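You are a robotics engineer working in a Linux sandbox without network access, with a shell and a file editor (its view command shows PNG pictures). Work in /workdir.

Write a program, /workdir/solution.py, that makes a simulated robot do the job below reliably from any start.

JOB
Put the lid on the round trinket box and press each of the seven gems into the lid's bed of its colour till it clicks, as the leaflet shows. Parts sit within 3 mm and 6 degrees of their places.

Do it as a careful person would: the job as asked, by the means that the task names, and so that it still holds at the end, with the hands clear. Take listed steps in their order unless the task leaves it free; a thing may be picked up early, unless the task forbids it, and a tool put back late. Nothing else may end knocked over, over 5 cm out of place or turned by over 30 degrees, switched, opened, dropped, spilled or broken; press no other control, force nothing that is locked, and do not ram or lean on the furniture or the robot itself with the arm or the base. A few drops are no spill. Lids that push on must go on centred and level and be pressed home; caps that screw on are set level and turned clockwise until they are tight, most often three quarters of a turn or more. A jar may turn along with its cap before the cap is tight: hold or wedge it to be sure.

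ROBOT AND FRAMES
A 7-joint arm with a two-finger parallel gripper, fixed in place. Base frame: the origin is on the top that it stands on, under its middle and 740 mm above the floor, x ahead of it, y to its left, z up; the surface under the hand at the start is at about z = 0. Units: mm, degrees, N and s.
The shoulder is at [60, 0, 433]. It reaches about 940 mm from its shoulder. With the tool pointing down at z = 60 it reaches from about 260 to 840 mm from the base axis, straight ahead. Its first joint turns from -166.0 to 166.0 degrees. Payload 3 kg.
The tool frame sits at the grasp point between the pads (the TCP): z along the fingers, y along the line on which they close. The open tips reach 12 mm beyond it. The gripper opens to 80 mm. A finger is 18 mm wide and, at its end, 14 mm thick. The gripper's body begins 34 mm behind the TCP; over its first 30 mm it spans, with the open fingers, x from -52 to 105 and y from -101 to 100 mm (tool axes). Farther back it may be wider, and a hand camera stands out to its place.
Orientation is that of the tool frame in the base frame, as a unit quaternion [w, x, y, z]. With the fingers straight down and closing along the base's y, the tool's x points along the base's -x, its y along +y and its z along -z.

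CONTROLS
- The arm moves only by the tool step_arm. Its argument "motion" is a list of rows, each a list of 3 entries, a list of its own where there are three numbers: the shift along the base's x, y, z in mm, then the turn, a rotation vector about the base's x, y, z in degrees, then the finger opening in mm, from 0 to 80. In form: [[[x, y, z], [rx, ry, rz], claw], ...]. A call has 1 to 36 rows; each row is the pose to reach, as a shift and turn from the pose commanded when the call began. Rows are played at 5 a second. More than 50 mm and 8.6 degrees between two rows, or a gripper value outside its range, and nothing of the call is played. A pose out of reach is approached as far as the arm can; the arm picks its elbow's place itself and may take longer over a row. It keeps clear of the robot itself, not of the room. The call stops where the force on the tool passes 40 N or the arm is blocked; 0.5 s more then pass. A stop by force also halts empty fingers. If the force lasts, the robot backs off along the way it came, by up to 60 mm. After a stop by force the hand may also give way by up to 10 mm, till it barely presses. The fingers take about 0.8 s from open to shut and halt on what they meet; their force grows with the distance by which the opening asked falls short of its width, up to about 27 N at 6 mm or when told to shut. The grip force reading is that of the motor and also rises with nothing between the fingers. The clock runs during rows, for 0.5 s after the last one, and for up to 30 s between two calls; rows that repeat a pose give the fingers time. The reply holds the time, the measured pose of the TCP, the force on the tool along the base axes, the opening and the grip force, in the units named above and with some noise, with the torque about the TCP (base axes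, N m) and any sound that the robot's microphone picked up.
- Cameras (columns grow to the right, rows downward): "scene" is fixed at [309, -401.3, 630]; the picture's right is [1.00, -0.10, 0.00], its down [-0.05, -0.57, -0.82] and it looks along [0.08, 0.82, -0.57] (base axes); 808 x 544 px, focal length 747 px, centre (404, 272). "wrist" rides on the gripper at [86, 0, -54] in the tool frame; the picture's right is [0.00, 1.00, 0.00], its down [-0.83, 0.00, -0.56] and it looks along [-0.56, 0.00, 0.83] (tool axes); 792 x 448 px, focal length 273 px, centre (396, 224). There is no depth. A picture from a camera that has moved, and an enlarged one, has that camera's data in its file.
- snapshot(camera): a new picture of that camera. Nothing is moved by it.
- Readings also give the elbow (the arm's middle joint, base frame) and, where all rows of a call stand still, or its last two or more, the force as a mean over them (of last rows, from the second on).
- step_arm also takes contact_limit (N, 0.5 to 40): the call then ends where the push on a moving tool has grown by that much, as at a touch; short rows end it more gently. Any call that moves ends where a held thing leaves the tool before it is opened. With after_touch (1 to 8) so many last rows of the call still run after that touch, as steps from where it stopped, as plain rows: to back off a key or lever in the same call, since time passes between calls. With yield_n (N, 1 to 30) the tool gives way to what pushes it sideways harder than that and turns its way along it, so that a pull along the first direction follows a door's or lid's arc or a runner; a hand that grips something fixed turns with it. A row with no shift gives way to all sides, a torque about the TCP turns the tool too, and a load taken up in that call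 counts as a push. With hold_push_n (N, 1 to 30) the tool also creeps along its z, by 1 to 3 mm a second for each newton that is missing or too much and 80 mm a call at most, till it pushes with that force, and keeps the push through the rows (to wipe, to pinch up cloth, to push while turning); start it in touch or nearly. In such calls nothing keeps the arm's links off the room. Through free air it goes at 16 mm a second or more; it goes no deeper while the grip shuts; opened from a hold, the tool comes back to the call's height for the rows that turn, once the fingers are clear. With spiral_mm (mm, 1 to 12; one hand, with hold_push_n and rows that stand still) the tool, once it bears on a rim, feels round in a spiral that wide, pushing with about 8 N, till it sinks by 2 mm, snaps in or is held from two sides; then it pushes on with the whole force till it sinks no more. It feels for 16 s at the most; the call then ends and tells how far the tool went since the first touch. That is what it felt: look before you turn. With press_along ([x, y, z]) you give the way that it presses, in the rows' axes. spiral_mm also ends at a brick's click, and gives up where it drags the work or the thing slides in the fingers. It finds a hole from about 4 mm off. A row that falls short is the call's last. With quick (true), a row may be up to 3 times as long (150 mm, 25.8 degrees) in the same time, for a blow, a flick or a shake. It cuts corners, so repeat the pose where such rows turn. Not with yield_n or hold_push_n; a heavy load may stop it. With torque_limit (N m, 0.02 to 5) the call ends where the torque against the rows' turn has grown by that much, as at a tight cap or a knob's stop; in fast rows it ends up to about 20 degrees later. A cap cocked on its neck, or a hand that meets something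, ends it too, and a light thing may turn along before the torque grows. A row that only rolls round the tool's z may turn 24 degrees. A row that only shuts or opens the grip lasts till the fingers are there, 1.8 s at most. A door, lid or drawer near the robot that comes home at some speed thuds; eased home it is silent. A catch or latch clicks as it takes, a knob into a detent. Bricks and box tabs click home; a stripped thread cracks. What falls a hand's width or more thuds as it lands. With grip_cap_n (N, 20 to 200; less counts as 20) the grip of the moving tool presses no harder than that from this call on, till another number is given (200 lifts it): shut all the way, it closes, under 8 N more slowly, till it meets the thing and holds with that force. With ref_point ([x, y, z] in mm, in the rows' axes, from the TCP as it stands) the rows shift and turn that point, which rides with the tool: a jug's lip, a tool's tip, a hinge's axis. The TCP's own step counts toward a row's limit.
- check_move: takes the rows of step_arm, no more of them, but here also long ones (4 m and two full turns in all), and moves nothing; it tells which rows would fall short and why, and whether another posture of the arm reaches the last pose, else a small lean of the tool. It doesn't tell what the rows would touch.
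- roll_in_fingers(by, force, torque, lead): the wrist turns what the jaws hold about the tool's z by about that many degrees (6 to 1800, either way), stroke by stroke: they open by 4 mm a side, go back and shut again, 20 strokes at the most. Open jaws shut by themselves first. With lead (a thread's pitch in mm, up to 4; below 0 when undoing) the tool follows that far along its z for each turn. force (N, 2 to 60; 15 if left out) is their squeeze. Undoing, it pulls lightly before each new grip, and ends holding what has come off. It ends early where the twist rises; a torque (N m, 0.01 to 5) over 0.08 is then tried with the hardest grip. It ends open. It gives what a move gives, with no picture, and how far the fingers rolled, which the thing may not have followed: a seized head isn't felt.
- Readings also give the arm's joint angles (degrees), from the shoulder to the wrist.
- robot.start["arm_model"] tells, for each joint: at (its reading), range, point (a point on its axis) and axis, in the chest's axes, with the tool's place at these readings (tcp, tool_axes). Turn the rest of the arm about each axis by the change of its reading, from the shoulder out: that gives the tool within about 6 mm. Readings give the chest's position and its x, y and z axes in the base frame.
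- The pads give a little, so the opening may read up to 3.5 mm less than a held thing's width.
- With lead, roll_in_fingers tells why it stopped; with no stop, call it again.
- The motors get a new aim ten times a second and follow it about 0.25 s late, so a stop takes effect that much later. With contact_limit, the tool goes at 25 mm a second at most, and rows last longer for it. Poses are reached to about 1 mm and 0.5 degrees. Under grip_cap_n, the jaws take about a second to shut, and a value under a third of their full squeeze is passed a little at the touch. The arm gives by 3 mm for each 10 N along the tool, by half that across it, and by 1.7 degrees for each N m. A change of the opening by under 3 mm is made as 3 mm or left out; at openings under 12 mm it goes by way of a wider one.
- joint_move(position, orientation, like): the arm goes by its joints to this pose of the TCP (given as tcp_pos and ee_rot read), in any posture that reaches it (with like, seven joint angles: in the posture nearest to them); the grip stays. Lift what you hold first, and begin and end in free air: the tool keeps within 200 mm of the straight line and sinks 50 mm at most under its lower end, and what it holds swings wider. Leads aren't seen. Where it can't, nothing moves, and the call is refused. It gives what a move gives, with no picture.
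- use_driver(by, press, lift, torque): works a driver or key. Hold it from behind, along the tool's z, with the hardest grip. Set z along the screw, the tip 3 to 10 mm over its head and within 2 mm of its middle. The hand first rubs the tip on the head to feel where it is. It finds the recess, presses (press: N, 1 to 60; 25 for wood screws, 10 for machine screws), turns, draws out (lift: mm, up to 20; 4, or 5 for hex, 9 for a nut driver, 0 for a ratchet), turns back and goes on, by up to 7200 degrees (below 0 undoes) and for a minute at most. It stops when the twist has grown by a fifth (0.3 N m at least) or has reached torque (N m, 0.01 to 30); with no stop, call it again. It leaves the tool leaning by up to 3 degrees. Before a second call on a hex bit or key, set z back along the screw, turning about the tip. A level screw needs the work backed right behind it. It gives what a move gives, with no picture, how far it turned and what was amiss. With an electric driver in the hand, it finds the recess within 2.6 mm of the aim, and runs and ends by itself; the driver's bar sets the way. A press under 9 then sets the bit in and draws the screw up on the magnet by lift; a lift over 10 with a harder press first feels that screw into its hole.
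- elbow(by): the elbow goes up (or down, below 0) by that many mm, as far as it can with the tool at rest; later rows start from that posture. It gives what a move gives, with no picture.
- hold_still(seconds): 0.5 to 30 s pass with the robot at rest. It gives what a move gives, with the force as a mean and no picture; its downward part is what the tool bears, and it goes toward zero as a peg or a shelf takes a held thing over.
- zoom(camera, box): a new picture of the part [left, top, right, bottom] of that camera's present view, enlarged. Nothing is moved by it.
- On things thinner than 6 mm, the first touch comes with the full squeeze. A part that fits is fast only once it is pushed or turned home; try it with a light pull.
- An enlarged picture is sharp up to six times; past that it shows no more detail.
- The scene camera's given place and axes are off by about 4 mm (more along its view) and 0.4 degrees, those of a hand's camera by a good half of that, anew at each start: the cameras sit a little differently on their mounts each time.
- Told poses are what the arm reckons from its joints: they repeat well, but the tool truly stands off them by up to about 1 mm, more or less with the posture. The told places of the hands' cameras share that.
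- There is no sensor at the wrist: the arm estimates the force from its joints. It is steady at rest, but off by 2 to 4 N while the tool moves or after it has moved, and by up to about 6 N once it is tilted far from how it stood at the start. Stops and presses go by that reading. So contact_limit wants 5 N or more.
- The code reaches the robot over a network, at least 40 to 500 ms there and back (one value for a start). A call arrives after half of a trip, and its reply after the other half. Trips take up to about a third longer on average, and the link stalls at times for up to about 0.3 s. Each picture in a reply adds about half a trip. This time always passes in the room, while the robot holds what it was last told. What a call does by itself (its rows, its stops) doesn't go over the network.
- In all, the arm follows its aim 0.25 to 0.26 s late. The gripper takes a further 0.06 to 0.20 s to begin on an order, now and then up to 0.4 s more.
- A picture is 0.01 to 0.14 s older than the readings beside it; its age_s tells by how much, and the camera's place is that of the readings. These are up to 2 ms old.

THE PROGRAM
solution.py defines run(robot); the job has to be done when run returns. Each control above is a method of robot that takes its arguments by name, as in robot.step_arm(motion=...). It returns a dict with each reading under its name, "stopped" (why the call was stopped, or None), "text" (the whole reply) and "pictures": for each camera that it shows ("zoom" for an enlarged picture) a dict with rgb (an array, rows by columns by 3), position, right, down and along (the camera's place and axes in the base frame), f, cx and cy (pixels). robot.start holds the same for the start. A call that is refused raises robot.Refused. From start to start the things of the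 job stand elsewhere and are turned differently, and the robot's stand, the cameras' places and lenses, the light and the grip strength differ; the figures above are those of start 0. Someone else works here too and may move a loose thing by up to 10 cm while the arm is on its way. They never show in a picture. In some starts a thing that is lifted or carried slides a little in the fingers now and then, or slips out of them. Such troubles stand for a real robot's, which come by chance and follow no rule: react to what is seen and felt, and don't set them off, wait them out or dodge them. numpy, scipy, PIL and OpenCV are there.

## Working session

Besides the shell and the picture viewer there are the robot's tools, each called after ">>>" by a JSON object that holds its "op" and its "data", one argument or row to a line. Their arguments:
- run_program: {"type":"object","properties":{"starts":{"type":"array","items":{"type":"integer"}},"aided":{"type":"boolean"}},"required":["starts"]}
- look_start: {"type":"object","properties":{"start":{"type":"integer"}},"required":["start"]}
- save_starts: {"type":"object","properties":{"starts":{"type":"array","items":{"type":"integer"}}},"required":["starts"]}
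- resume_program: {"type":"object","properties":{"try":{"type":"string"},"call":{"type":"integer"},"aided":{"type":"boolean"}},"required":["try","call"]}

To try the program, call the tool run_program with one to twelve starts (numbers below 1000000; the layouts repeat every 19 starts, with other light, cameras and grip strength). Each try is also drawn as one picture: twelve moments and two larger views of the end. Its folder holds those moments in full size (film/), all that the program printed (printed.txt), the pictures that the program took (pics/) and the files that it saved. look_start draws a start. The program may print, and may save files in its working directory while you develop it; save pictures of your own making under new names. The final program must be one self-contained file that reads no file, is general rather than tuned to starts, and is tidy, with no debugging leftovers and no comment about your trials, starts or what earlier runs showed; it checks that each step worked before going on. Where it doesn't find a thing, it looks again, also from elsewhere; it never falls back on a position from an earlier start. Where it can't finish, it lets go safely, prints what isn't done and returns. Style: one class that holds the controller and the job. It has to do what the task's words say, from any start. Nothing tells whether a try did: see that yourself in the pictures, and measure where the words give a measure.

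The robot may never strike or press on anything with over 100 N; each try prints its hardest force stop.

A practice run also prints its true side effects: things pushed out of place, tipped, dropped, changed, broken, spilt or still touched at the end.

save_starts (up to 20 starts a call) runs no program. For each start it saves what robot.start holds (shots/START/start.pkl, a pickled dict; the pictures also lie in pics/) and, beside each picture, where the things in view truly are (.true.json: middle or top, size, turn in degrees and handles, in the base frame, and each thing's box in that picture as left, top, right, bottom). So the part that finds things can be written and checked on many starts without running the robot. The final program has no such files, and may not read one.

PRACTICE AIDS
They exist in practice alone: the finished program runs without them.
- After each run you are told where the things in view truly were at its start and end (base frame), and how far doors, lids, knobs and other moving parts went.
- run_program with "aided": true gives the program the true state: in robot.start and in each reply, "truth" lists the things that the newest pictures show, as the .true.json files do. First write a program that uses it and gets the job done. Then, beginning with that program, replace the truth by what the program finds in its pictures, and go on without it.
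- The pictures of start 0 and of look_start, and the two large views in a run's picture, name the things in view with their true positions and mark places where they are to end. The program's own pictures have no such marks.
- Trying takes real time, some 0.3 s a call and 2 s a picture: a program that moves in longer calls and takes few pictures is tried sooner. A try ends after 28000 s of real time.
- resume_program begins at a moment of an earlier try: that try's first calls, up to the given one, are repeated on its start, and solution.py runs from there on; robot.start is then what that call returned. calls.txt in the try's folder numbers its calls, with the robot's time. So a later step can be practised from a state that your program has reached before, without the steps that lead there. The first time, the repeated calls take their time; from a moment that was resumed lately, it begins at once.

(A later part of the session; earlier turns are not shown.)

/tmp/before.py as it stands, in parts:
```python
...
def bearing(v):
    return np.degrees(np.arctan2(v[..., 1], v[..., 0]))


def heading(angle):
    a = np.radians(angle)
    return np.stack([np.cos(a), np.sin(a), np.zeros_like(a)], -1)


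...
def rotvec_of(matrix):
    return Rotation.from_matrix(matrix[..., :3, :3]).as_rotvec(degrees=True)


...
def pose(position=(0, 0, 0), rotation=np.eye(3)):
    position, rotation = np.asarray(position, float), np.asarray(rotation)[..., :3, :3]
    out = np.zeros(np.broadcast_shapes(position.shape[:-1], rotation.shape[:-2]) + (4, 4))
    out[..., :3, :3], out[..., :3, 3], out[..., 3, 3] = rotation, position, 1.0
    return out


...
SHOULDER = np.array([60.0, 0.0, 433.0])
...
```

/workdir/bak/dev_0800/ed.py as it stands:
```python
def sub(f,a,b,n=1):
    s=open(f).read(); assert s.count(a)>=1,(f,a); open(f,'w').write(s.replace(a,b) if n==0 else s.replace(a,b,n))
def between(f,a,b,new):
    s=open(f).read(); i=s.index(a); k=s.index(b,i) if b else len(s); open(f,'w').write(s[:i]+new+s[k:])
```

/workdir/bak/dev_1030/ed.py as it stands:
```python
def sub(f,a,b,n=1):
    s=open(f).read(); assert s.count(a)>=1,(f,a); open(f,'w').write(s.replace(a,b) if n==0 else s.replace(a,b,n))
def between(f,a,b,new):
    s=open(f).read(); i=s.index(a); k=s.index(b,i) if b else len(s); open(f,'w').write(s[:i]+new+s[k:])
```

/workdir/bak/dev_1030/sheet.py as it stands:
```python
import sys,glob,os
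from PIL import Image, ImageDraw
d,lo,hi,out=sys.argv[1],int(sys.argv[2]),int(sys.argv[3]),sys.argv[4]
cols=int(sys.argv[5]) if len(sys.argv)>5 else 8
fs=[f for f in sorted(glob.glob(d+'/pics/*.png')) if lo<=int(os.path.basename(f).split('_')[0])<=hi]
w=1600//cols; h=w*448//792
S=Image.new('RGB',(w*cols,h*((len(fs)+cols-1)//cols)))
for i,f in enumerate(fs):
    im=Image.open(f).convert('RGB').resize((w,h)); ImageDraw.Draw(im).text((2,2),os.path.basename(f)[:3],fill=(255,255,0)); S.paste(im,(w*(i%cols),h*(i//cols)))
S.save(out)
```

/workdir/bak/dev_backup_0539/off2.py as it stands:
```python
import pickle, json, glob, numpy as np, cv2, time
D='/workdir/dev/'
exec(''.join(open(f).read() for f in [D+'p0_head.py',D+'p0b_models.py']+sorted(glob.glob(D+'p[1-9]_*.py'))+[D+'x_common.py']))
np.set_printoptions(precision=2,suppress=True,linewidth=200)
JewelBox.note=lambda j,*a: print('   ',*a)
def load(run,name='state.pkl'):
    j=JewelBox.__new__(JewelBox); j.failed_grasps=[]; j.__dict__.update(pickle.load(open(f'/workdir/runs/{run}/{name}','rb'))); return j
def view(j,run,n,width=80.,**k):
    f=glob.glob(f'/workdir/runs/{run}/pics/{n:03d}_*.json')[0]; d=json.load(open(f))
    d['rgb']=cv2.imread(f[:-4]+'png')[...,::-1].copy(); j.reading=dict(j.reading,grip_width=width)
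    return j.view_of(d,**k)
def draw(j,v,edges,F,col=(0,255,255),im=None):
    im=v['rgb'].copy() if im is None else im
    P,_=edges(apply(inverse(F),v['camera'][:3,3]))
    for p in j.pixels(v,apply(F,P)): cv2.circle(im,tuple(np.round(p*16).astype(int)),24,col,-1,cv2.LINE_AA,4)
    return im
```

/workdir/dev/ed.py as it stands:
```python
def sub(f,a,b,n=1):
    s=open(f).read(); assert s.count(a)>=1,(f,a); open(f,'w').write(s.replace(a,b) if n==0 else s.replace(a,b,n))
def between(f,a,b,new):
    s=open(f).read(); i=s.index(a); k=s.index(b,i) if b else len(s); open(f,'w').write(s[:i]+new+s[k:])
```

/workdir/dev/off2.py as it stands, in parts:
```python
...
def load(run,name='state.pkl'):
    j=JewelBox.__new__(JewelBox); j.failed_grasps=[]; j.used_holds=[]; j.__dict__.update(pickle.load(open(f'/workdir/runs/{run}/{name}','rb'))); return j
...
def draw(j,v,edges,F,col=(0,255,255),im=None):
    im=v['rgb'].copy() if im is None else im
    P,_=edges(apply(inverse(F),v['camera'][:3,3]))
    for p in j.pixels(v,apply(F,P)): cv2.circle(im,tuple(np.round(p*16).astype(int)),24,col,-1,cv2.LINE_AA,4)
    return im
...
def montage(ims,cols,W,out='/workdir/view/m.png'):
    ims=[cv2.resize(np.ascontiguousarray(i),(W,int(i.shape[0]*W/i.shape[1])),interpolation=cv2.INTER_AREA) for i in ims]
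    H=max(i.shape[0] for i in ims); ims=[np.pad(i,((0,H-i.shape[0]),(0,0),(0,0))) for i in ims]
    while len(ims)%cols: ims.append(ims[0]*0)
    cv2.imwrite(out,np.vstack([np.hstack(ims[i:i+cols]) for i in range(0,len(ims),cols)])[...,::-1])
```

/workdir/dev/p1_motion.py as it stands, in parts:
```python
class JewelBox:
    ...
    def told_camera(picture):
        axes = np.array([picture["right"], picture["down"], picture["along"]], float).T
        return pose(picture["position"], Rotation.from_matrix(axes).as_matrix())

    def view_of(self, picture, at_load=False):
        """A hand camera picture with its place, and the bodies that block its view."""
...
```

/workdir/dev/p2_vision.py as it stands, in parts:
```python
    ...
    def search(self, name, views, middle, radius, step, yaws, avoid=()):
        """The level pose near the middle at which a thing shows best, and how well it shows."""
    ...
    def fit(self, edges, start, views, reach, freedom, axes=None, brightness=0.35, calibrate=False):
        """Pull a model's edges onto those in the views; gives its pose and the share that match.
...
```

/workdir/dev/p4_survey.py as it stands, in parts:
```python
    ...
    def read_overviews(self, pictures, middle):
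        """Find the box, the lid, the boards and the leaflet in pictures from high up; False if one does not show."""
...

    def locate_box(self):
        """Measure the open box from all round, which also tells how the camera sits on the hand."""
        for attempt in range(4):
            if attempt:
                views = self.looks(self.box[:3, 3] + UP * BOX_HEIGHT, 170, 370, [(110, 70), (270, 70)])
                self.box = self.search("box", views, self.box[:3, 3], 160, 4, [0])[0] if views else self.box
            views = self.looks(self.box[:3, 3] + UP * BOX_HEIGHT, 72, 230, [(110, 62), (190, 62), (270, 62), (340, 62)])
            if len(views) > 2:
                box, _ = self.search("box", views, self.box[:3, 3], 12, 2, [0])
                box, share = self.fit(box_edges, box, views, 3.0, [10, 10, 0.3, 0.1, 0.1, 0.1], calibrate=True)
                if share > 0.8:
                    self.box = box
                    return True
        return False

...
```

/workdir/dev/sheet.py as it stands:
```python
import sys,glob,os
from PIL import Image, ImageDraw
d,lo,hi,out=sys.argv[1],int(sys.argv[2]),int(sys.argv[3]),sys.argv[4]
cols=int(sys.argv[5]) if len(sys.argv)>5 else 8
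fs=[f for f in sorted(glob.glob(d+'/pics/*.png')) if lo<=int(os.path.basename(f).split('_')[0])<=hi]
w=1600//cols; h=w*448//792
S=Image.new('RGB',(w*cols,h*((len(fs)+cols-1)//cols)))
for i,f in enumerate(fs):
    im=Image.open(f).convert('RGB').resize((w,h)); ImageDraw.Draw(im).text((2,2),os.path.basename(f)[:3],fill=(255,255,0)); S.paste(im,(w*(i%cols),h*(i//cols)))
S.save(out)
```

>>> {"op": "run_program", "data": {
  "starts": [212,213,214,215,216,217,218,219,220,221,222,223]
}}

```text
start 212: the program ran to its end; ended at 377 s after 209 calls; force stops 0; side effects: none; picture: runs/040_start212/film.png
truly, at the start (base frame, mm): round trinket box middle [190.0, -455.0, 25.0], turned -90.0 degrees; trinket box lid middle [194.0, -230.0, 26.0], turned -96.0 degrees; red teardrop gem middle [282.0, -674.0, 14.0], turned 96.0 degrees; orange teardrop gem middle [215.0, -582.0, 14.0], turned -72.0 degrees; yellow teardrop gem middle [162.0, -597.0, 14.0], turned -165.0 degrees; green teardrop gem middle [260.0, -617.0, 14.0], turned -44.0 degrees; blue teardrop gem middle [125.0, -597.0, 14.0], turned 83.0 degrees; purple teardrop gem middle [135.0, -712.0, 14.0], turned 44.0 degrees; round pink gem middle [120.0, -671.0, 14.0], turned 170.0 degrees; jewelled box leaflet middle [459.0, -418.0, 133.0], turned -91.0 degrees; lid board middle [194.0, -230.0, 3.0], turned -96.0 degrees
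truly, at the end (base frame, mm): round trinket box middle [190.0, -456.0, 25.0], turned -90.0 degrees; trinket box lid middle [190.0, -455.0, 63.0], turned -90.0 degrees; red teardrop gem middle [232.0, -455.0, 64.0], turned -90.0 degrees; orange teardrop gem middle [212.0, -493.0, 64.0], turned -91.0 degrees; yellow teardrop gem middle [167.0, -492.0, 64.0], turned -92.0 degrees; green teardrop gem middle [147.0, -455.0, 64.0], turned -91.0 degrees; blue teardrop gem middle [167.0, -418.0, 64.0], turned -91.0 degrees; purple teardrop gem middle [213.0, -418.0, 64.0], turned -91.0 degrees; round pink gem middle [190.0, -455.0, 86.0], turned 170.0 degrees; jewelled box leaflet middle [459.0, -418.0, 133.0], turned -91.0 degrees; gem board middle [200.0, -645.0, 3.0], turned -90.0 degrees; lid board middle [194.0, -230.0, 3.0], turned -96.0 degrees
The lid is on and all seven gems are in their beds.

start 213: the program ran to its end; ended at 873 s after 415 calls; force stops 0; side effects: none; picture: runs/040_start213/film.png
truly, at the start (base frame, mm): round trinket box middle [178.0, -487.0, 25.0], turned -96.0 degrees; trinket box lid middle [144.0, -290.0, 26.0], turned -77.0 degrees; red teardrop gem middle [248.0, -632.0, 8.0], turned -157.0 degrees; orange teardrop gem middle [99.0, -782.0, 11.0], turned -111.0 degrees; yellow teardrop gem middle [105.0, -719.0, 14.0], turned 88.0 degrees; green teardrop gem middle [206.0, -645.0, 14.0], turned 90.0 degrees; blue teardrop gem middle [165.0, -760.0, 14.0], turned -116.0 degrees; purple teardrop gem middle [148.0, -601.0, 8.0], turned -155.0 degrees; round pink gem middle [94.0, -649.0, 14.0], turned 110.0 degrees; lid board middle [144.0, -290.0, 3.0], turned -77.0 degrees; jewelled box leaflet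 middle [432.0, -524.0, 133.0], turned -79.0 degrees; gem board middle [150.0, -695.0, 3.0], turned -90.0 degrees
truly, at the end (base frame, mm): round trinket box middle [178.0, -488.0, 25.0], turned -96.0 degrees; trinket box lid middle [177.0, -489.0, 63.0], turned -90.0 degrees; red teardrop gem middle [219.0, -488.0, 64.0], turned -90.0 degrees; orange teardrop gem middle [200.0, -526.0, 64.0], turned -89.0 degrees; yellow teardrop gem middle [154.0, -526.0, 64.0], turned -93.0 degrees; green teardrop gem middle [135.0, -489.0, 64.0], turned -90.0 degrees; blue teardrop gem middle [154.0, -451.0, 64.0], turned -89.0 degrees; purple teardrop gem middle [200.0, -451.0, 64.0], turned -90.0 degrees; round pink gem middle [177.0, -489.0, 86.0], turned 110.0 degrees; gem board middle [151.0, -698.0, 3.0], turned -90.0 degrees; lid board middle [144.0, -290.0, 3.0], turned -77.0 degrees; jewelled box leaflet middle [432.0, -524.0, 133.0], turned -79.0 degrees
The lid is on and all seven gems are in their beds.

start 214: the program ran to its end; ended at 439 s after 245 calls; force stops 0; side effects: none; picture: runs/040_start214/film.png
truly, at the start (base frame, mm): round trinket box middle [240.0, -405.0, 25.0], turned -90.0 degrees; trinket box lid middle [250.0, -151.0, 26.0], turned -101.0 degrees; red teardrop gem middle [300.0, -558.0, 14.0], turned -81.0 degrees; orange teardrop gem middle [322.0, -646.0, 14.0], turned 63.0 degrees; yellow teardrop gem middle [244.0, -685.0, 9.0], turned 19.0 degrees; green teardrop gem middle [206.0, -644.0, 14.0], turned 111.0 degrees; blue teardrop gem middle [164.0, -655.0, 14.0], turned -163.0 degrees; purple teardrop gem middle [339.0, -596.0, 14.0], turned -16.0 degrees; round pink gem middle [185.0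, -574.0, 14.0], turned -147.0 degrees; jewelled box leaflet middle [507.0, -415.0, 133.0], turned -92.0 degrees; lid board middle [250.0, -151.0, 3.0], turned -101.0 degrees
truly, at the end (base frame, mm): round trinket box middle [240.0, -402.0, 25.0], turned -89.0 degrees; trinket box lid middle [241.0, -401.0, 63.0], turned -91.0 degrees; red teardrop gem middle [283.0, -402.0, 64.0], turned -91.0 degrees; orange teardrop gem middle [263.0, -439.0, 64.0], turned -91.0 degrees; yellow teardrop gem middle [217.0, -438.0, 64.0], turned -93.0 degrees; green teardrop gem middle [199.0, -401.0, 64.0], turned -91.0 degrees; blue teardrop gem middle [219.0, -364.0, 64.0], turned -90.0 degrees; purple teardrop gem middle [264.0, -365.0, 64.0], turned -91.0 degrees; round pink gem middle [241.0, -401.0, 86.0], turned -146.0 degrees; gem board middle [250.0, -595.0, 3.0], turned -90.0 degrees; jewelled box leaflet middle [507.0, -415.0, 133.0], turned -92.0 degrees; lid board middle [250.0, -151.0, 3.0], turned -101.0 degrees
The lid is on and all seven gems are in their beds.

start 215: the program ran to its end; ended at 603 s after 278 calls; force stops 0; side effects: none; picture: runs/040_start215/film.png
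truly, at the start (base frame, mm): round trinket box middle [505.0, 90.0, 25.0], turned 0.0 degrees; trinket box lid middle [303.0, 105.0, 26.0], turned -9.0 degrees; red teardrop gem middle [741.0, 9.0, 14.0], turned 51.0 degrees; orange teardrop gem middle [644.0, 100.0, 14.0], turned 60.0 degrees; yellow teardrop gem middle [767.0, 96.0, 14.0], turned -75.0 degrees; green teardrop gem middle [656.0, 196.0, 12.0], turned 158.0 degrees; blue teardrop gem middle [760.0, 143.0, 14.0], turned -50.0 degrees; purple teardrop gem middle [753.0, 211.0, 6.0], turned -11.0 degrees; round pink gem middle [606.0, 166.0, 10.0], turned -112.0 degrees; lid board middle [303.0, 105.0, 3.0], turned -9.0 degrees; gem board middle [695.0, 100.0, 3.0], turned 0.0 degrees; jewelled box leaflet middle [461.0, 347.0, 133.0], turned -2.0 degrees
truly, at the end (base frame, mm): round trinket box middle [506.0, 90.0, 25.0], turned 0.0 degrees; trinket box lid middle [506.0, 91.0, 63.0], turned -2.0 degrees; red teardrop gem middle [507.0, 133.0, 64.0], turned -2.0 degrees; orange teardrop gem middle [544.0, 112.0, 64.0], turned -3.0 degrees; yellow teardrop gem middle [542.0, 67.0, 64.0], turned -3.0 degrees; green teardrop gem middle [504.0, 49.0, 64.0], turned -3.0 degrees; blue teardrop gem middle [468.0, 69.0, 64.0], turned -1.0 degrees; purple teardrop gem middle [469.0, 115.0, 64.0], turned -3.0 degrees; round pink gem middle [506.0, 91.0, 86.0], turned 94.0 degrees; jewelled box leaflet middle [461.0, 347.0, 133.0], turned -2.0 degrees; gem board middle [695.0, 100.0, 3.0], turned 0.0 degrees; lid board middle [303.0, 105.0, 3.0], turned -9.0 degrees
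The lid is on and all seven gems are in their beds.

start 216: the program ran to its end; ended at 477 s after 256 calls; force stops 0; side effects: none; picture: runs/040_start216/film.png
truly, at the start (base frame, mm): round trinket box middle [90.0, -505.0, 25.0], turned -90.0 degrees; trinket box lid middle [87.0, -295.0, 26.0], turned -93.0 degrees; red teardrop gem middle [196.0, -683.0, 12.0], turned -103.0 degrees; orange teardrop gem middle [61.0, -656.0, 14.0], turned -133.0 degrees; yellow teardrop gem middle [112.0, -774.0, 14.0], turned -6.0 degrees; green teardrop gem middle [42.0, -733.0, 14.0], turned 131.0 degrees; blue teardrop gem middle [155.0, -644.0, 14.0], turned -79.0 degrees; purple teardrop gem middle [185.0, -765.0, 14.0], turned -44.0 degrees; round pink gem middle [1.0, -744.0, 8.0], turned 63.0 degrees; lid board middle [87.0, -295.0, 3.0], turned -93.0 degrees
truly, at the end (base frame, mm): round trinket box middle [90.0, -506.0, 25.0], turned -90.0 degrees; trinket box lid middle [89.0, -506.0, 63.0], turned -89.0 degrees; red teardrop gem middle [132.0, -506.0, 64.0], turned -89.0 degrees; orange teardrop gem middle [113.0, -543.0, 64.0], turned -89.0 degrees; yellow teardrop gem middle [67.0, -543.0, 64.0], turned -90.0 degrees; green teardrop gem middle [47.0, -506.0, 64.0], turned -89.0 degrees; blue teardrop gem middle [66.0, -469.0, 64.0], turned -91.0 degrees; purple teardrop gem middle [112.0, -469.0, 64.0], turned -89.0 degrees; round pink gem middle [89.0, -506.0, 86.0], turned 63.0 degrees; gem board middle [100.0, -695.0, 3.0], turned -90.0 degrees; lid board middle [87.0, -295.0, 3.0], turned -93.0 degrees; jewelled box leaflet middle [348.0, -509.0, 133.0], turned -94.0 degrees
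The lid is on and all seven gems are in their beds.

start 217: the program ran to its end; ended at 561 s after 308 calls; force stops 0; side effects: none; picture: runs/040_start217/film.png
truly, at the start (base frame, mm): round trinket box middle [360.0, -263.0, 25.0], turned -43.0 degrees; trinket box lid middle [202.0, -133.0, 26.0], turned -49.0 degrees; red teardrop gem middle [544.0, -376.0, 14.0], turned 0.0 degrees; orange teardrop gem middle [463.0, -413.0, 14.0], turned -37.0 degrees; yellow teardrop gem middle [485.0, -507.0, 14.0], turned 49.0 degrees; green teardrop gem middle [607.0, -396.0, 11.0], turned -24.0 degrees; blue teardrop gem middle [500.0, -403.0, 14.0], turned -45.0 degrees; purple teardrop gem middle [538.0, -438.0, 14.0], turned 165.0 degrees; round pink gem middle [426.0, -445.0, 14.0], turned -115.0 degrees; gem board middle [491.0, -421.0, 3.0], turned -45.0 degrees; lid board middle [202.0, -133.0, 3.0], turned -49.0 degrees
truly, at the end (base frame, mm): round trinket box middle [360.0, -264.0, 25.0], turned -43.0 degrees; trinket box lid middle [359.0, -264.0, 63.0], turned -45.0 degrees; red teardrop gem middle [389.0, -234.0, 64.0], turned -46.0 degrees; orange teardrop gem middle [402.0, -274.0, 64.0], turned -46.0 degrees; yellow teardrop gem middle [369.0, -306.0, 64.0], turned -46.0 degrees; green teardrop gem middle [329.0, -294.0, 64.0], turned -46.0 degrees; blue teardrop gem middle [317.0, -254.0, 64.0], turned -46.0 degrees; purple teardrop gem middle [349.0, -221.0, 64.0], turned -45.0 degrees; round pink gem middle [359.0, -264.0, 86.0], turned -117.0 degrees; jewelled box leaflet middle [572.0, -133.0, 133.0], turned -52.0 degrees; gem board middle [491.0, -421.0, 3.0], turned -45.0 degrees; lid board middle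 [202.0, -133.0, 3.0], turned -49.0 degrees
The lid is on and all seven gems are in their beds.

start 218: the program ran to its end; ended at 492 s after 248 calls; force stops 0; side effects: none; picture: runs/040_start218/film.png
truly, at the start (base frame, mm): round trinket box middle [90.0, -405.0, 25.0], turned -90.0 degrees; trinket box lid middle [97.0, -215.0, 26.0], turned -92.0 degrees; red teardrop gem middle [-1.0, -600.0, 11.0], turned -92.0 degrees; orange teardrop gem middle [164.0, -670.0, 14.0], turned 139.0 degrees; yellow teardrop gem middle [150.0, -589.0, 14.0], turned -45.0 degrees; green teardrop gem middle [142.0, -531.0, 14.0], turned 8.0 degrees; blue teardrop gem middle [2.0, -563.0, 11.0], turned 19.0 degrees; purple teardrop gem middle [22.0, -699.0, 6.0], turned -133.0 degrees; round pink gem middle [78.0, -603.0, 14.0], turned 37.0 degrees
truly, at the end (base frame, mm): round trinket box middle [90.0, -406.0, 25.0], turned -90.0 degrees; trinket box lid middle [91.0, -405.0, 63.0], turned -91.0 degrees; red teardrop gem middle [133.0, -406.0, 64.0], turned -93.0 degrees; orange teardrop gem middle [113.0, -443.0, 64.0], turned -91.0 degrees; yellow teardrop gem middle [67.0, -442.0, 64.0], turned -91.0 degrees; green teardrop gem middle [49.0, -405.0, 64.0], turned -92.0 degrees; blue teardrop gem middle [68.0, -368.0, 64.0], turned -91.0 degrees; purple teardrop gem middle [114.0, -369.0, 64.0], turned -91.0 degrees; round pink gem middle [91.0, -405.0, 86.0], turned 37.0 degrees; jewelled box leaflet middle [359.0, -396.0, 133.0], turned -89.0 degrees; gem board middle [100.0, -595.0, 3.0], turned -90.0 degrees; lid board middle [97.0, -215.0, 3.0], turned -92.0 degrees
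The lid is on and all seven gems are in their beds.

start 219: the program ran to its end; ended at 607 s after 287 calls; force stops 0; side effects: none; picture: runs/040_start219/film.png
truly, at the start (base frame, mm): round trinket box middle [219.0, -381.0, 25.0], turned -92.0 degrees; trinket box lid middle [208.0, -200.0, 26.0], turned -89.0 degrees; red teardrop gem middle [148.0, -673.0, 14.0], turned -25.0 degrees; orange teardrop gem middle [90.0, -625.0, 9.0], turned -97.0 degrees; yellow teardrop gem middle [151.0, -552.0, 14.0], turned 120.0 degrees; green teardrop gem middle [282.0, -519.0, 14.0], turned 70.0 degrees; blue teardrop gem middle [149.0, -596.0, 14.0], turned 15.0 degrees; purple teardrop gem middle [227.0, -638.0, 14.0], turned -71.0 degrees; round pink gem middle [101.0, -554.0, 10.0], turned 89.0 degrees
truly, at the end (base frame, mm): round trinket box middle [220.0, -382.0, 25.0], turned -92.0 degrees; trinket box lid middle [221.0, -382.0, 63.0], turned -90.0 degrees; red teardrop gem middle [263.0, -382.0, 64.0], turned -90.0 degrees; orange teardrop gem middle [244.0, -419.0, 64.0], turned -90.0 degrees; yellow teardrop gem middle [198.0, -419.0, 64.0], turned -91.0 degrees; green teardrop gem middle [178.0, -382.0, 64.0], turned -91.0 degrees; blue teardrop gem middle [198.0, -345.0, 64.0], turned -89.0 degrees; purple teardrop gem middle [243.0, -345.0, 64.0], turned -90.0 degrees; round pink gem middle [221.0, -382.0, 86.0], turned 95.0 degrees; jewelled box leaflet middle [442.0, -370.0, 133.0], turned -93.0 degrees; gem board middle [200.0, -595.0, 3.0], turned -90.0 degrees; lid board middle [208.0, -200.0, 3.0], turned -89.0 degrees
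The lid is on and all seven gems are in their beds.

start 220: the program ran to its end; ended at 110 s after 65 calls; force stops 0; side effects: none; picture: runs/040_start220/film.png
truly, at the start (base frame, mm): round trinket box middle [293.0, 421.0, 25.0], turned 45.0 degrees; trinket box lid middle [142.0, 284.0, 26.0], turned 34.0 degrees; red teardrop gem middle [482.0, 623.0, 12.0], turned -52.0 degrees; orange teardrop gem middle [413.0, 695.0, 8.0], turned 25.0 degrees; yellow teardrop gem middle [408.0, 510.0, 14.0], turned -142.0 degrees; green teardrop gem middle [415.0, 572.0, 14.0], turned 39.0 degrees; blue teardrop gem middle [291.0, 568.0, 8.0], turned 60.0 degrees; purple teardrop gem middle [545.0, 539.0, 8.0], turned 23.0 degrees; round pink gem middle [438.0, 492.0, 14.0], turned -15.0 degrees; jewelled box leaflet middle [89.0, 601.0, 133.0], turned 51.0 degrees; lid board middle [142.0, 284.0, 3.0], turned 34.0 degrees
truly, at the end (base frame, mm): round trinket box middle [293.0, 421.0, 25.0], turned 45.0 degrees; trinket box lid middle [142.0, 284.0, 26.0], turned 34.0 degrees; red teardrop gem middle [482.0, 623.0, 12.0], turned -52.0 degrees; orange teardrop gem middle [413.0, 695.0, 8.0], turned 25.0 degrees; yellow teardrop gem middle [408.0, 510.0, 14.0], turned -142.0 degrees; green teardrop gem middle [415.0, 572.0, 14.0], turned 39.0 degrees; blue teardrop gem middle [291.0, 568.0, 8.0], turned 60.0 degrees; purple teardrop gem middle [545.0, 539.0, 8.0], turned 23.0 degrees; round pink gem middle [438.0, 492.0, 14.0], turned -15.0 degrees; gem board middle [421.0, 562.0, 3.0], turned 45.0 degrees; jewelled box leaflet middle [89.0, 601.0, 133.0], turned 51.0 degrees; lid board middle [142.0, 284.0, 3.0], turned 34.0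 degrees
Not done: the lid is not on the box; the yellow gem is not in its bed; the orange gem is not in its bed; the red gem is not in its bed; the purple gem is not in its bed; the blue gem is not in its bed; the green gem is not in its bed; the pink gem is not in its bed.

start 221: the program ran to its end; ended at 392 s after 217 calls; force stops 0; side effects: none; picture: runs/040_start221/film.png
truly, at the start (base frame, mm): round trinket box middle [448.0, 182.0, 25.0], turned 3.0 degrees; trinket box lid middle [223.0, 141.0, 26.0], turned 18.0 degrees; red teardrop gem middle [691.0, 61.0, 14.0], turned -20.0 degrees; orange teardrop gem middle [603.0, 103.0, 14.0], turned -177.0 degrees; yellow teardrop gem middle [632.0, 236.0, 14.0], turned -14.0 degrees; green teardrop gem middle [644.0, 188.0, 14.0], turned -12.0 degrees; blue teardrop gem middle [622.0, 51.0, 8.0], turned 114.0 degrees; purple teardrop gem middle [586.0, 166.0, 14.0], turned -158.0 degrees; round pink gem middle [733.0, 110.0, 11.0], turned 85.0 degrees; jewelled box leaflet middle [450.0, 407.0, 133.0], turned -4.0 degrees; gem board middle [645.0, 150.0, 3.0], turned 0.0 degrees; lid board middle [223.0, 141.0, 3.0], turned 18.0 degrees
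truly, at the end (base frame, mm): round trinket box middle [449.0, 182.0, 25.0], turned 3.0 degrees; trinket box lid middle [450.0, 182.0, 63.0], turned 1.0 degrees; red teardrop gem middle [449.0, 224.0, 64.0], turned 1.0 degrees; orange teardrop gem middle [486.0, 205.0, 64.0], turned 1.0 degrees; yellow teardrop gem middle [487.0, 160.0, 64.0], turned 2.0 degrees; green teardrop gem middle [450.0, 140.0, 64.0], turned 1.0 degrees; blue teardrop gem middle [413.0, 158.0, 64.0], turned 2.0 degrees; purple teardrop gem middle [412.0, 204.0, 64.0], turned 1.0 degrees; round pink gem middle [450.0, 182.0, 86.0], turned 75.0 degrees; gem board middle [645.0, 150.0, 3.0], turned 0.0 degrees; jewelled box leaflet middle [450.0, 407.0, 133.0], turned -4.0 degrees; lid board middle [223.0, 141.0, 3.0], turned 18.0 degrees
The lid is on and all seven gems are in their beds.

start 222: the program ran to its end; ended at 542 s after 259 calls; force stops 0; side effects: none; picture: runs/040_start222/film.png
truly, at the start (base frame, mm): round trinket box middle [190.0, -355.0, 25.0], turned -90.0 degrees; trinket box lid middle [205.0, -157.0, 26.0], turned -96.0 degrees; red teardrop gem middle [141.0, -585.0, 14.0], turned 58.0 degrees; orange teardrop gem middle [96.0, -506.0, 8.0], turned -118.0 degrees; yellow teardrop gem middle [261.0, -585.0, 14.0], turned 24.0 degrees; green teardrop gem middle [143.0, -635.0, 11.0], turned 162.0 degrees; blue teardrop gem middle [169.0, -512.0, 14.0], turned 126.0 degrees; purple teardrop gem middle [284.0, -481.0, 14.0], turned -147.0 degrees; round pink gem middle [237.0, -502.0, 14.0], turned -84.0 degrees; jewelled box leaflet middle [466.0, -384.0, 133.0], turned -97.0 degrees; gem board middle [200.0, -545.0, 3.0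], turned -90.0 degrees; lid board middle [205.0, -157.0, 3.0], turned -96.0 degrees
truly, at the end (base frame, mm): round trinket box middle [190.0, -356.0, 25.0], turned -90.0 degrees; trinket box lid middle [189.0, -355.0, 63.0], turned -90.0 degrees; red teardrop gem middle [231.0, -356.0, 64.0], turned -91.0 degrees; orange teardrop gem middle [212.0, -393.0, 64.0], turned -90.0 degrees; yellow teardrop gem middle [166.0, -393.0, 64.0], turned -89.0 degrees; green teardrop gem middle [147.0, -355.0, 64.0], turned -90.0 degrees; blue teardrop gem middle [166.0, -318.0, 64.0], turned -92.0 degrees; purple teardrop gem middle [212.0, -318.0, 64.0], turned -91.0 degrees; round pink gem middle [189.0, -355.0, 86.0], turned -83.0 degrees; gem board middle [200.0, -545.0, 3.0], turned -90.0 degrees; lid board middle [205.0, -157.0, 3.0], turned -96.0 degrees; jewelled box leaflet middle [466.0, -384.0, 133.0], turned -97.0 degrees
The lid is on and all seven gems are in their beds.

start 223: the program ran to its end; ended at 429 s after 229 calls; force stops 0; side effects: none; picture: runs/040_start223/film.png
truly, at the start (base frame, mm): round trinket box middle [130.0, -442.0, 25.0], turned -79.0 degrees; trinket box lid middle [102.0, -235.0, 26.0], turned -103.0 degrees; red teardrop gem middle [29.0, -698.0, 14.0], turned -44.0 degrees; orange teardrop gem middle [111.0, -718.0, 14.0], turned -173.0 degrees; yellow teardrop gem middle [48.0, -599.0, 14.0], turned 165.0 degrees; green teardrop gem middle [24.0, -640.0, 14.0], turned 47.0 degrees; blue teardrop gem middle [168.0, -556.0, 11.0], turned -168.0 degrees; purple teardrop gem middle [190.0, -723.0, 14.0], turned -94.0 degrees; round pink gem middle [68.0, -716.0, 14.0], turned 179.0 degrees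; jewelled box leaflet middle [355.0, -406.0, 133.0], turned -95.0 degrees; gem board middle [100.0, -645.0, 3.0], turned -90.0 degrees; lid board middle [102.0, -235.0, 3.0], turned -103.0 degrees
truly, at the end (base frame, mm): round trinket box middle [130.0, -442.0, 25.0], turned -79.0 degrees; trinket box lid middle [130.0, -443.0, 63.0], turned -89.0 degrees; red teardrop gem middle [172.0, -442.0, 64.0], turned -90.0 degrees; orange teardrop gem middle [153.0, -480.0, 64.0], turned -89.0 degrees; yellow teardrop gem middle [108.0, -480.0, 64.0], turned -91.0 degrees; green teardrop gem middle [88.0, -443.0, 64.0], turned -90.0 degrees; blue teardrop gem middle [107.0, -406.0, 64.0], turned -89.0 degrees; purple teardrop gem middle [152.0, -405.0, 64.0], turned -90.0 degrees; round pink gem middle [130.0, -443.0, 86.0], turned -180.0 degrees; jewelled box leaflet middle [355.0, -406.0, 133.0], turned -95.0 degrees; gem board middle [98.0, -645.0, 3.0], turned -89.0 degrees; lid board middle [102.0, -235.0, 3.0], turned -103.0 degrees
The lid is on and all seven gems are in their beds.
```

```bash
cd /workdir; python dev/sheet.py runs/040_start220 0 200 /tmp/s.png 6; cat runs/040_start220/calls.txt | paste - - - - - | cut -c1-150
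```

```text
1 1.2 s step_arm	2 6.0 s step_arm	3 7.5 s step_arm	4 7.7 s snapshot	5 12.6 s step_arm
6 14.4 s step_arm	7 14.6 s snapshot	8 21.3 s step_arm	9 21.5 s zoom	10 24.2 s step_arm
11 24.4 s zoom	12 27.9 s step_arm	13 28.1 s zoom	14 30.7 s step_arm	15 30.8 s zoom
16 34.4 s step_arm	17 34.6 s zoom	18 39.2 s step_arm	19 39.3 s zoom	20 42.4 s step_arm
21 42.5 s zoom	22 45.3 s step_arm	23 45.4 s zoom	24 49.0 s step_arm	25 49.9 s elbow
26 50.1 s zoom	27 52.6 s step_arm	28 53.8 s elbow	29 53.9 s zoom	30 57.5 s step_arm
31 58.5 s elbow	32 58.7 s zoom	33 63.2 s step_arm	34 64.2 s elbow	35 64.4 s zoom
36 67.4 s step_arm	37 67.6 s zoom	38 70.4 s step_arm	39 71.3 s elbow	40 71.5 s zoom
41 75.0 s step_arm	42 76.2 s elbow	43 77.5 s elbow	44 77.7 s zoom	45 80.2 s step_arm
46 80.3 s zoom	47 84.0 s step_arm	48 84.9 s elbow	49 85.3 s zoom	50 89.8 s step_arm
51 90.8 s elbow	52 90.9 s zoom	53 94.0 s step_arm	54 94.1 s zoom	55 96.8 s step_arm
56 97.9 s elbow	57 98.0 s zoom	58 101.5 s step_arm	59 102.7 s elbow	60 103.9 s elbow
61 104.1 s zoom	62 106.6 s step_arm	63 107.9 s elbow	64 108.0 s zoom	65 109.5 s step_arm
```

View /tmp/s.png

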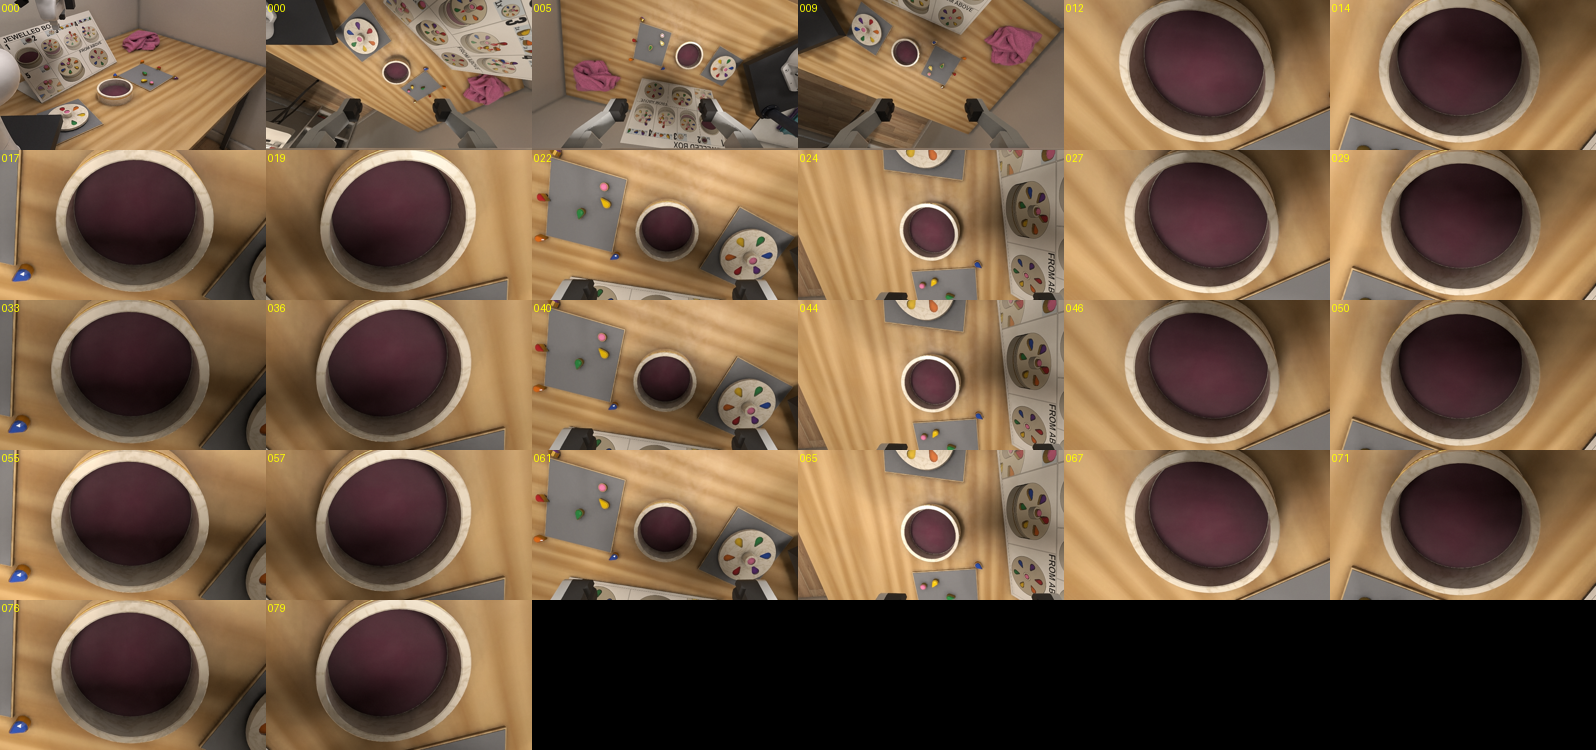

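```bash
cd /workdir; cat > dev/off3.py <<'E'
exec(open('/workdir/dev/off2.py').read())
import os
def picture(run,name):
    f=glob.glob(f'/workdir/runs/{run}/pics/{name}*.json')[0]; d=json.load(open(f)); d['rgb']=cv2.imread(f[:-4]+'png')[...,::-1].copy(); return d
def names(run,kind): return [os.path.basename(f)[:-5] for f in sorted(glob.glob(f'/workdir/runs/{run}/pics/*_{kind}.json'))]
def begin(run):
    """A controller as it stands after find_workplace, from the pictures of a run."""
    j=JewelBox.__new__(JewelBox); j.load=None; j.mount_error=np.eye(4); j.cast=np.zeros(2); j.seated=[]; j.gems={}; j.unknown=[]; j.failed_grasps=[]; j.used_holds=[]
    j.reading={'grip_width':80.0}; j.lens=picture(run,'000_wrist')
    c,s=0.83/np.hypot(.83,.56),0.56/np.hypot(.83,.56)
    j.told_mount=pose([86,0,-54],np.array([[0,1,0],[-c,0,-s],[-s,0,c]]).T)
    scene=j.told_camera(picture(run,'000_scene')); middle=scene[:3,3]-scene[:3,2]*scene[2,3]/scene[2,2]
    azimuth,radius=bearing(middle-SHOULDER),np.clip(np.linalg.norm((middle-SHOULDER)[:2]),400,600)
    w=names(run,'wrist')[1:3]
    j.ok=j.read_overviews([picture(run,n) for n in w],SHOULDER*[1,1,0]+heading(azimuth)*radius)
    return j
E
cat > dev/t25.py <<'E'
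exec(open('/workdir/dev/off3.py').read())
run='040_start220'; j=begin(run); print(j.ok,j.box[:3,3],j.cast)
z=names(run,'zoom')
for k in (0,6,12,18):
    views=[j.view_of(picture(run,n)) for n in z[k:k+4]]
    box,s=j.search('box',views,j.box[:3,3],12,2,[0]); print(box[:3,3],s)
    for reach in (3.0,5.0):
        j.mount_error=np.eye(4)
        b,share=j.fit(box_edges,box,views,reach,[10,10,.3,.1,.1,.1],calibrate=True); print('  ',reach,b[:3,3],share,j.mount_error[:3,3],rotvec_of(j.mount_error))
    j.mount_error=np.eye(4)
    if k==0: montage([draw(j,v,box_edges,b) for v in views],2,790)
E
python dev/t25.py
```

```text
    overview 0.87 0.85 [np.float64(0.74), np.float64(0.76)] [0.05 0.04]
    leaflet 0.92 [163. 542.] 51 [0.04 0.03]
True [292.88 421.7    0.  ] [0.04 0.03]
[294.8  418.17   0.  ] 0.7754470233769379
   3.0 [295.   419.45  -0.03] 0.527415815102935 [0. 0. 0.] [0. 0. 0.]
   5.0 [293.12 421.2   -0.03] 0.9768672467779084 [ 1.73  3.97 -0.27] [-0.14  0.1  -0.05]
[297.05 420.54   0.  ] 0.782930986271348
   3.0 [297.34 422.07  -0.04] 0.5816157615896429 [0. 0. 0.] [0. 0. 0.]
   5.0 [297.16 422.36  -0.04] 0.579906731766637 [0. 0. 0.] [0. 0. 0.]
[296.04 419.46   0.  ] 0.7717584476914516
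   3.0 [293.27 421.14  -0.04] 0.9579646192543336 [ 1.7   3.86 -0.38] [-0.15  0.1  -0.04]
   5.0 [293.5  421.06  -0.04] 0.8205253748158295 [ 1.9   3.69 -0.49] [-0.14  0.03  0.05]
[297.96 422.48   0.  ] 0.7852273157400678
   3.0 [297.37 422.7   -0.03] 0.585745078827238 [0. 0. 0.] [0. 0. 0.]
   5.0 [297.27 422.96  -0.03] 0.5930390588229686 [0. 0. 0.] [0. 0. 0.]
```

View /workdir/view/m.png

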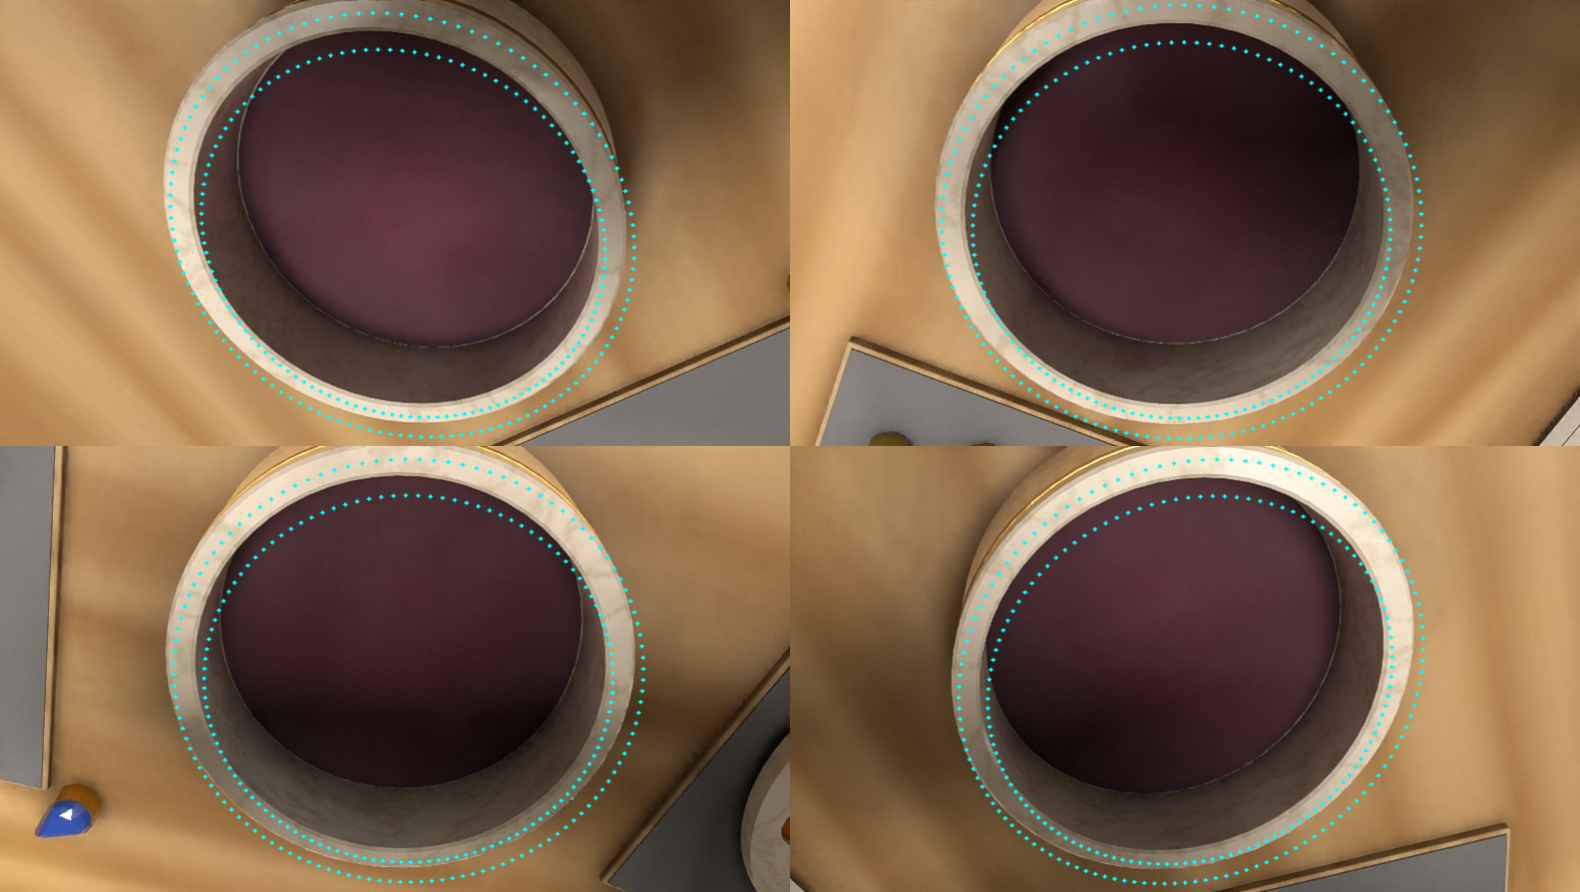

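```bash
cd /workdir; python - <<'E'
import sys; sys.path.insert(0,'dev')
from ed import *
f='dev/p4_survey.py'
s=open(f).read(); i=s.index('    def locate_box'); print(s[i:i+1400])
E
grep -n "calibrate" dev/p*.py | cut -c1-160; nproc
```

```text
    def locate_box(self):
        """Measure the open box from all round, which also tells how the camera sits on the hand."""
        for attempt in range(4):
            if attempt:
                views = self.looks(self.box[:3, 3] + UP * BOX_HEIGHT, 170, 370, [(110, 70), (270, 70)])
                self.box = self.search("box", views, self.box[:3, 3], 160, 4, [0])[0] if views else self.box
            views = self.looks(self.box[:3, 3] + UP * BOX_HEIGHT, 72, 230, [(110, 62), (190, 62), (270, 62), (340, 62)])
            if len(views) > 2:
                box, _ = self.search("box", views, self.box[:3, 3], 12, 2, [0])
                box, share = self.fit(box_edges, box, views, 3.0, [10, 10, 0.3, 0.1, 0.1, 0.1], calibrate=True)
                if share > 0.8:
                    self.box = box
                    return True
        return False

    def lid_edges(self, eye):
        return lid_edges(eye, self.seated)

    def lid_is_on(self):
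        return (self.lid is not None and abs(self.lid[2, 3] - LID_SEATED) < 2.0
                and angle_between(self.lid[:3, 2], UP) < 2.0)

    def locate_lid(self):
        """Measure the lid from all round, however it lies; look for it from higher up if it has moved."""
        last = self.lid
        afield = apply(self.row, [(-390, -10, 0), (-200, -170, 0), (0, -100, 0)])
        for middle in [None, last[:3, 3], self.box[:3, 3]
dev/p2_vision.py:116:    def fit(self, edges, start, views, reach, freedom, axes=None, brightness=0.35, calibrate=False):
dev/p2_vision.py:120:        Each camera may be off a little, too. With calibrate, the camera's mount is corrected.
dev/p2_vision.py:123:        slack = np.r_[freedom[:3], np.radians(freedom[3:]), np.repeat([2.5, 0.005] if calibrate else [1e-4, 1e-6], 3),
dev/p2_vision.py:154:        if calibrate and share > 0.8:
dev/p4_survey.py:59:                box, share = self.fit(box_edges, box, views, 3.0, [10, 10, 0.3, 0.1, 0.1, 0.1], calibrate=True)
2
```

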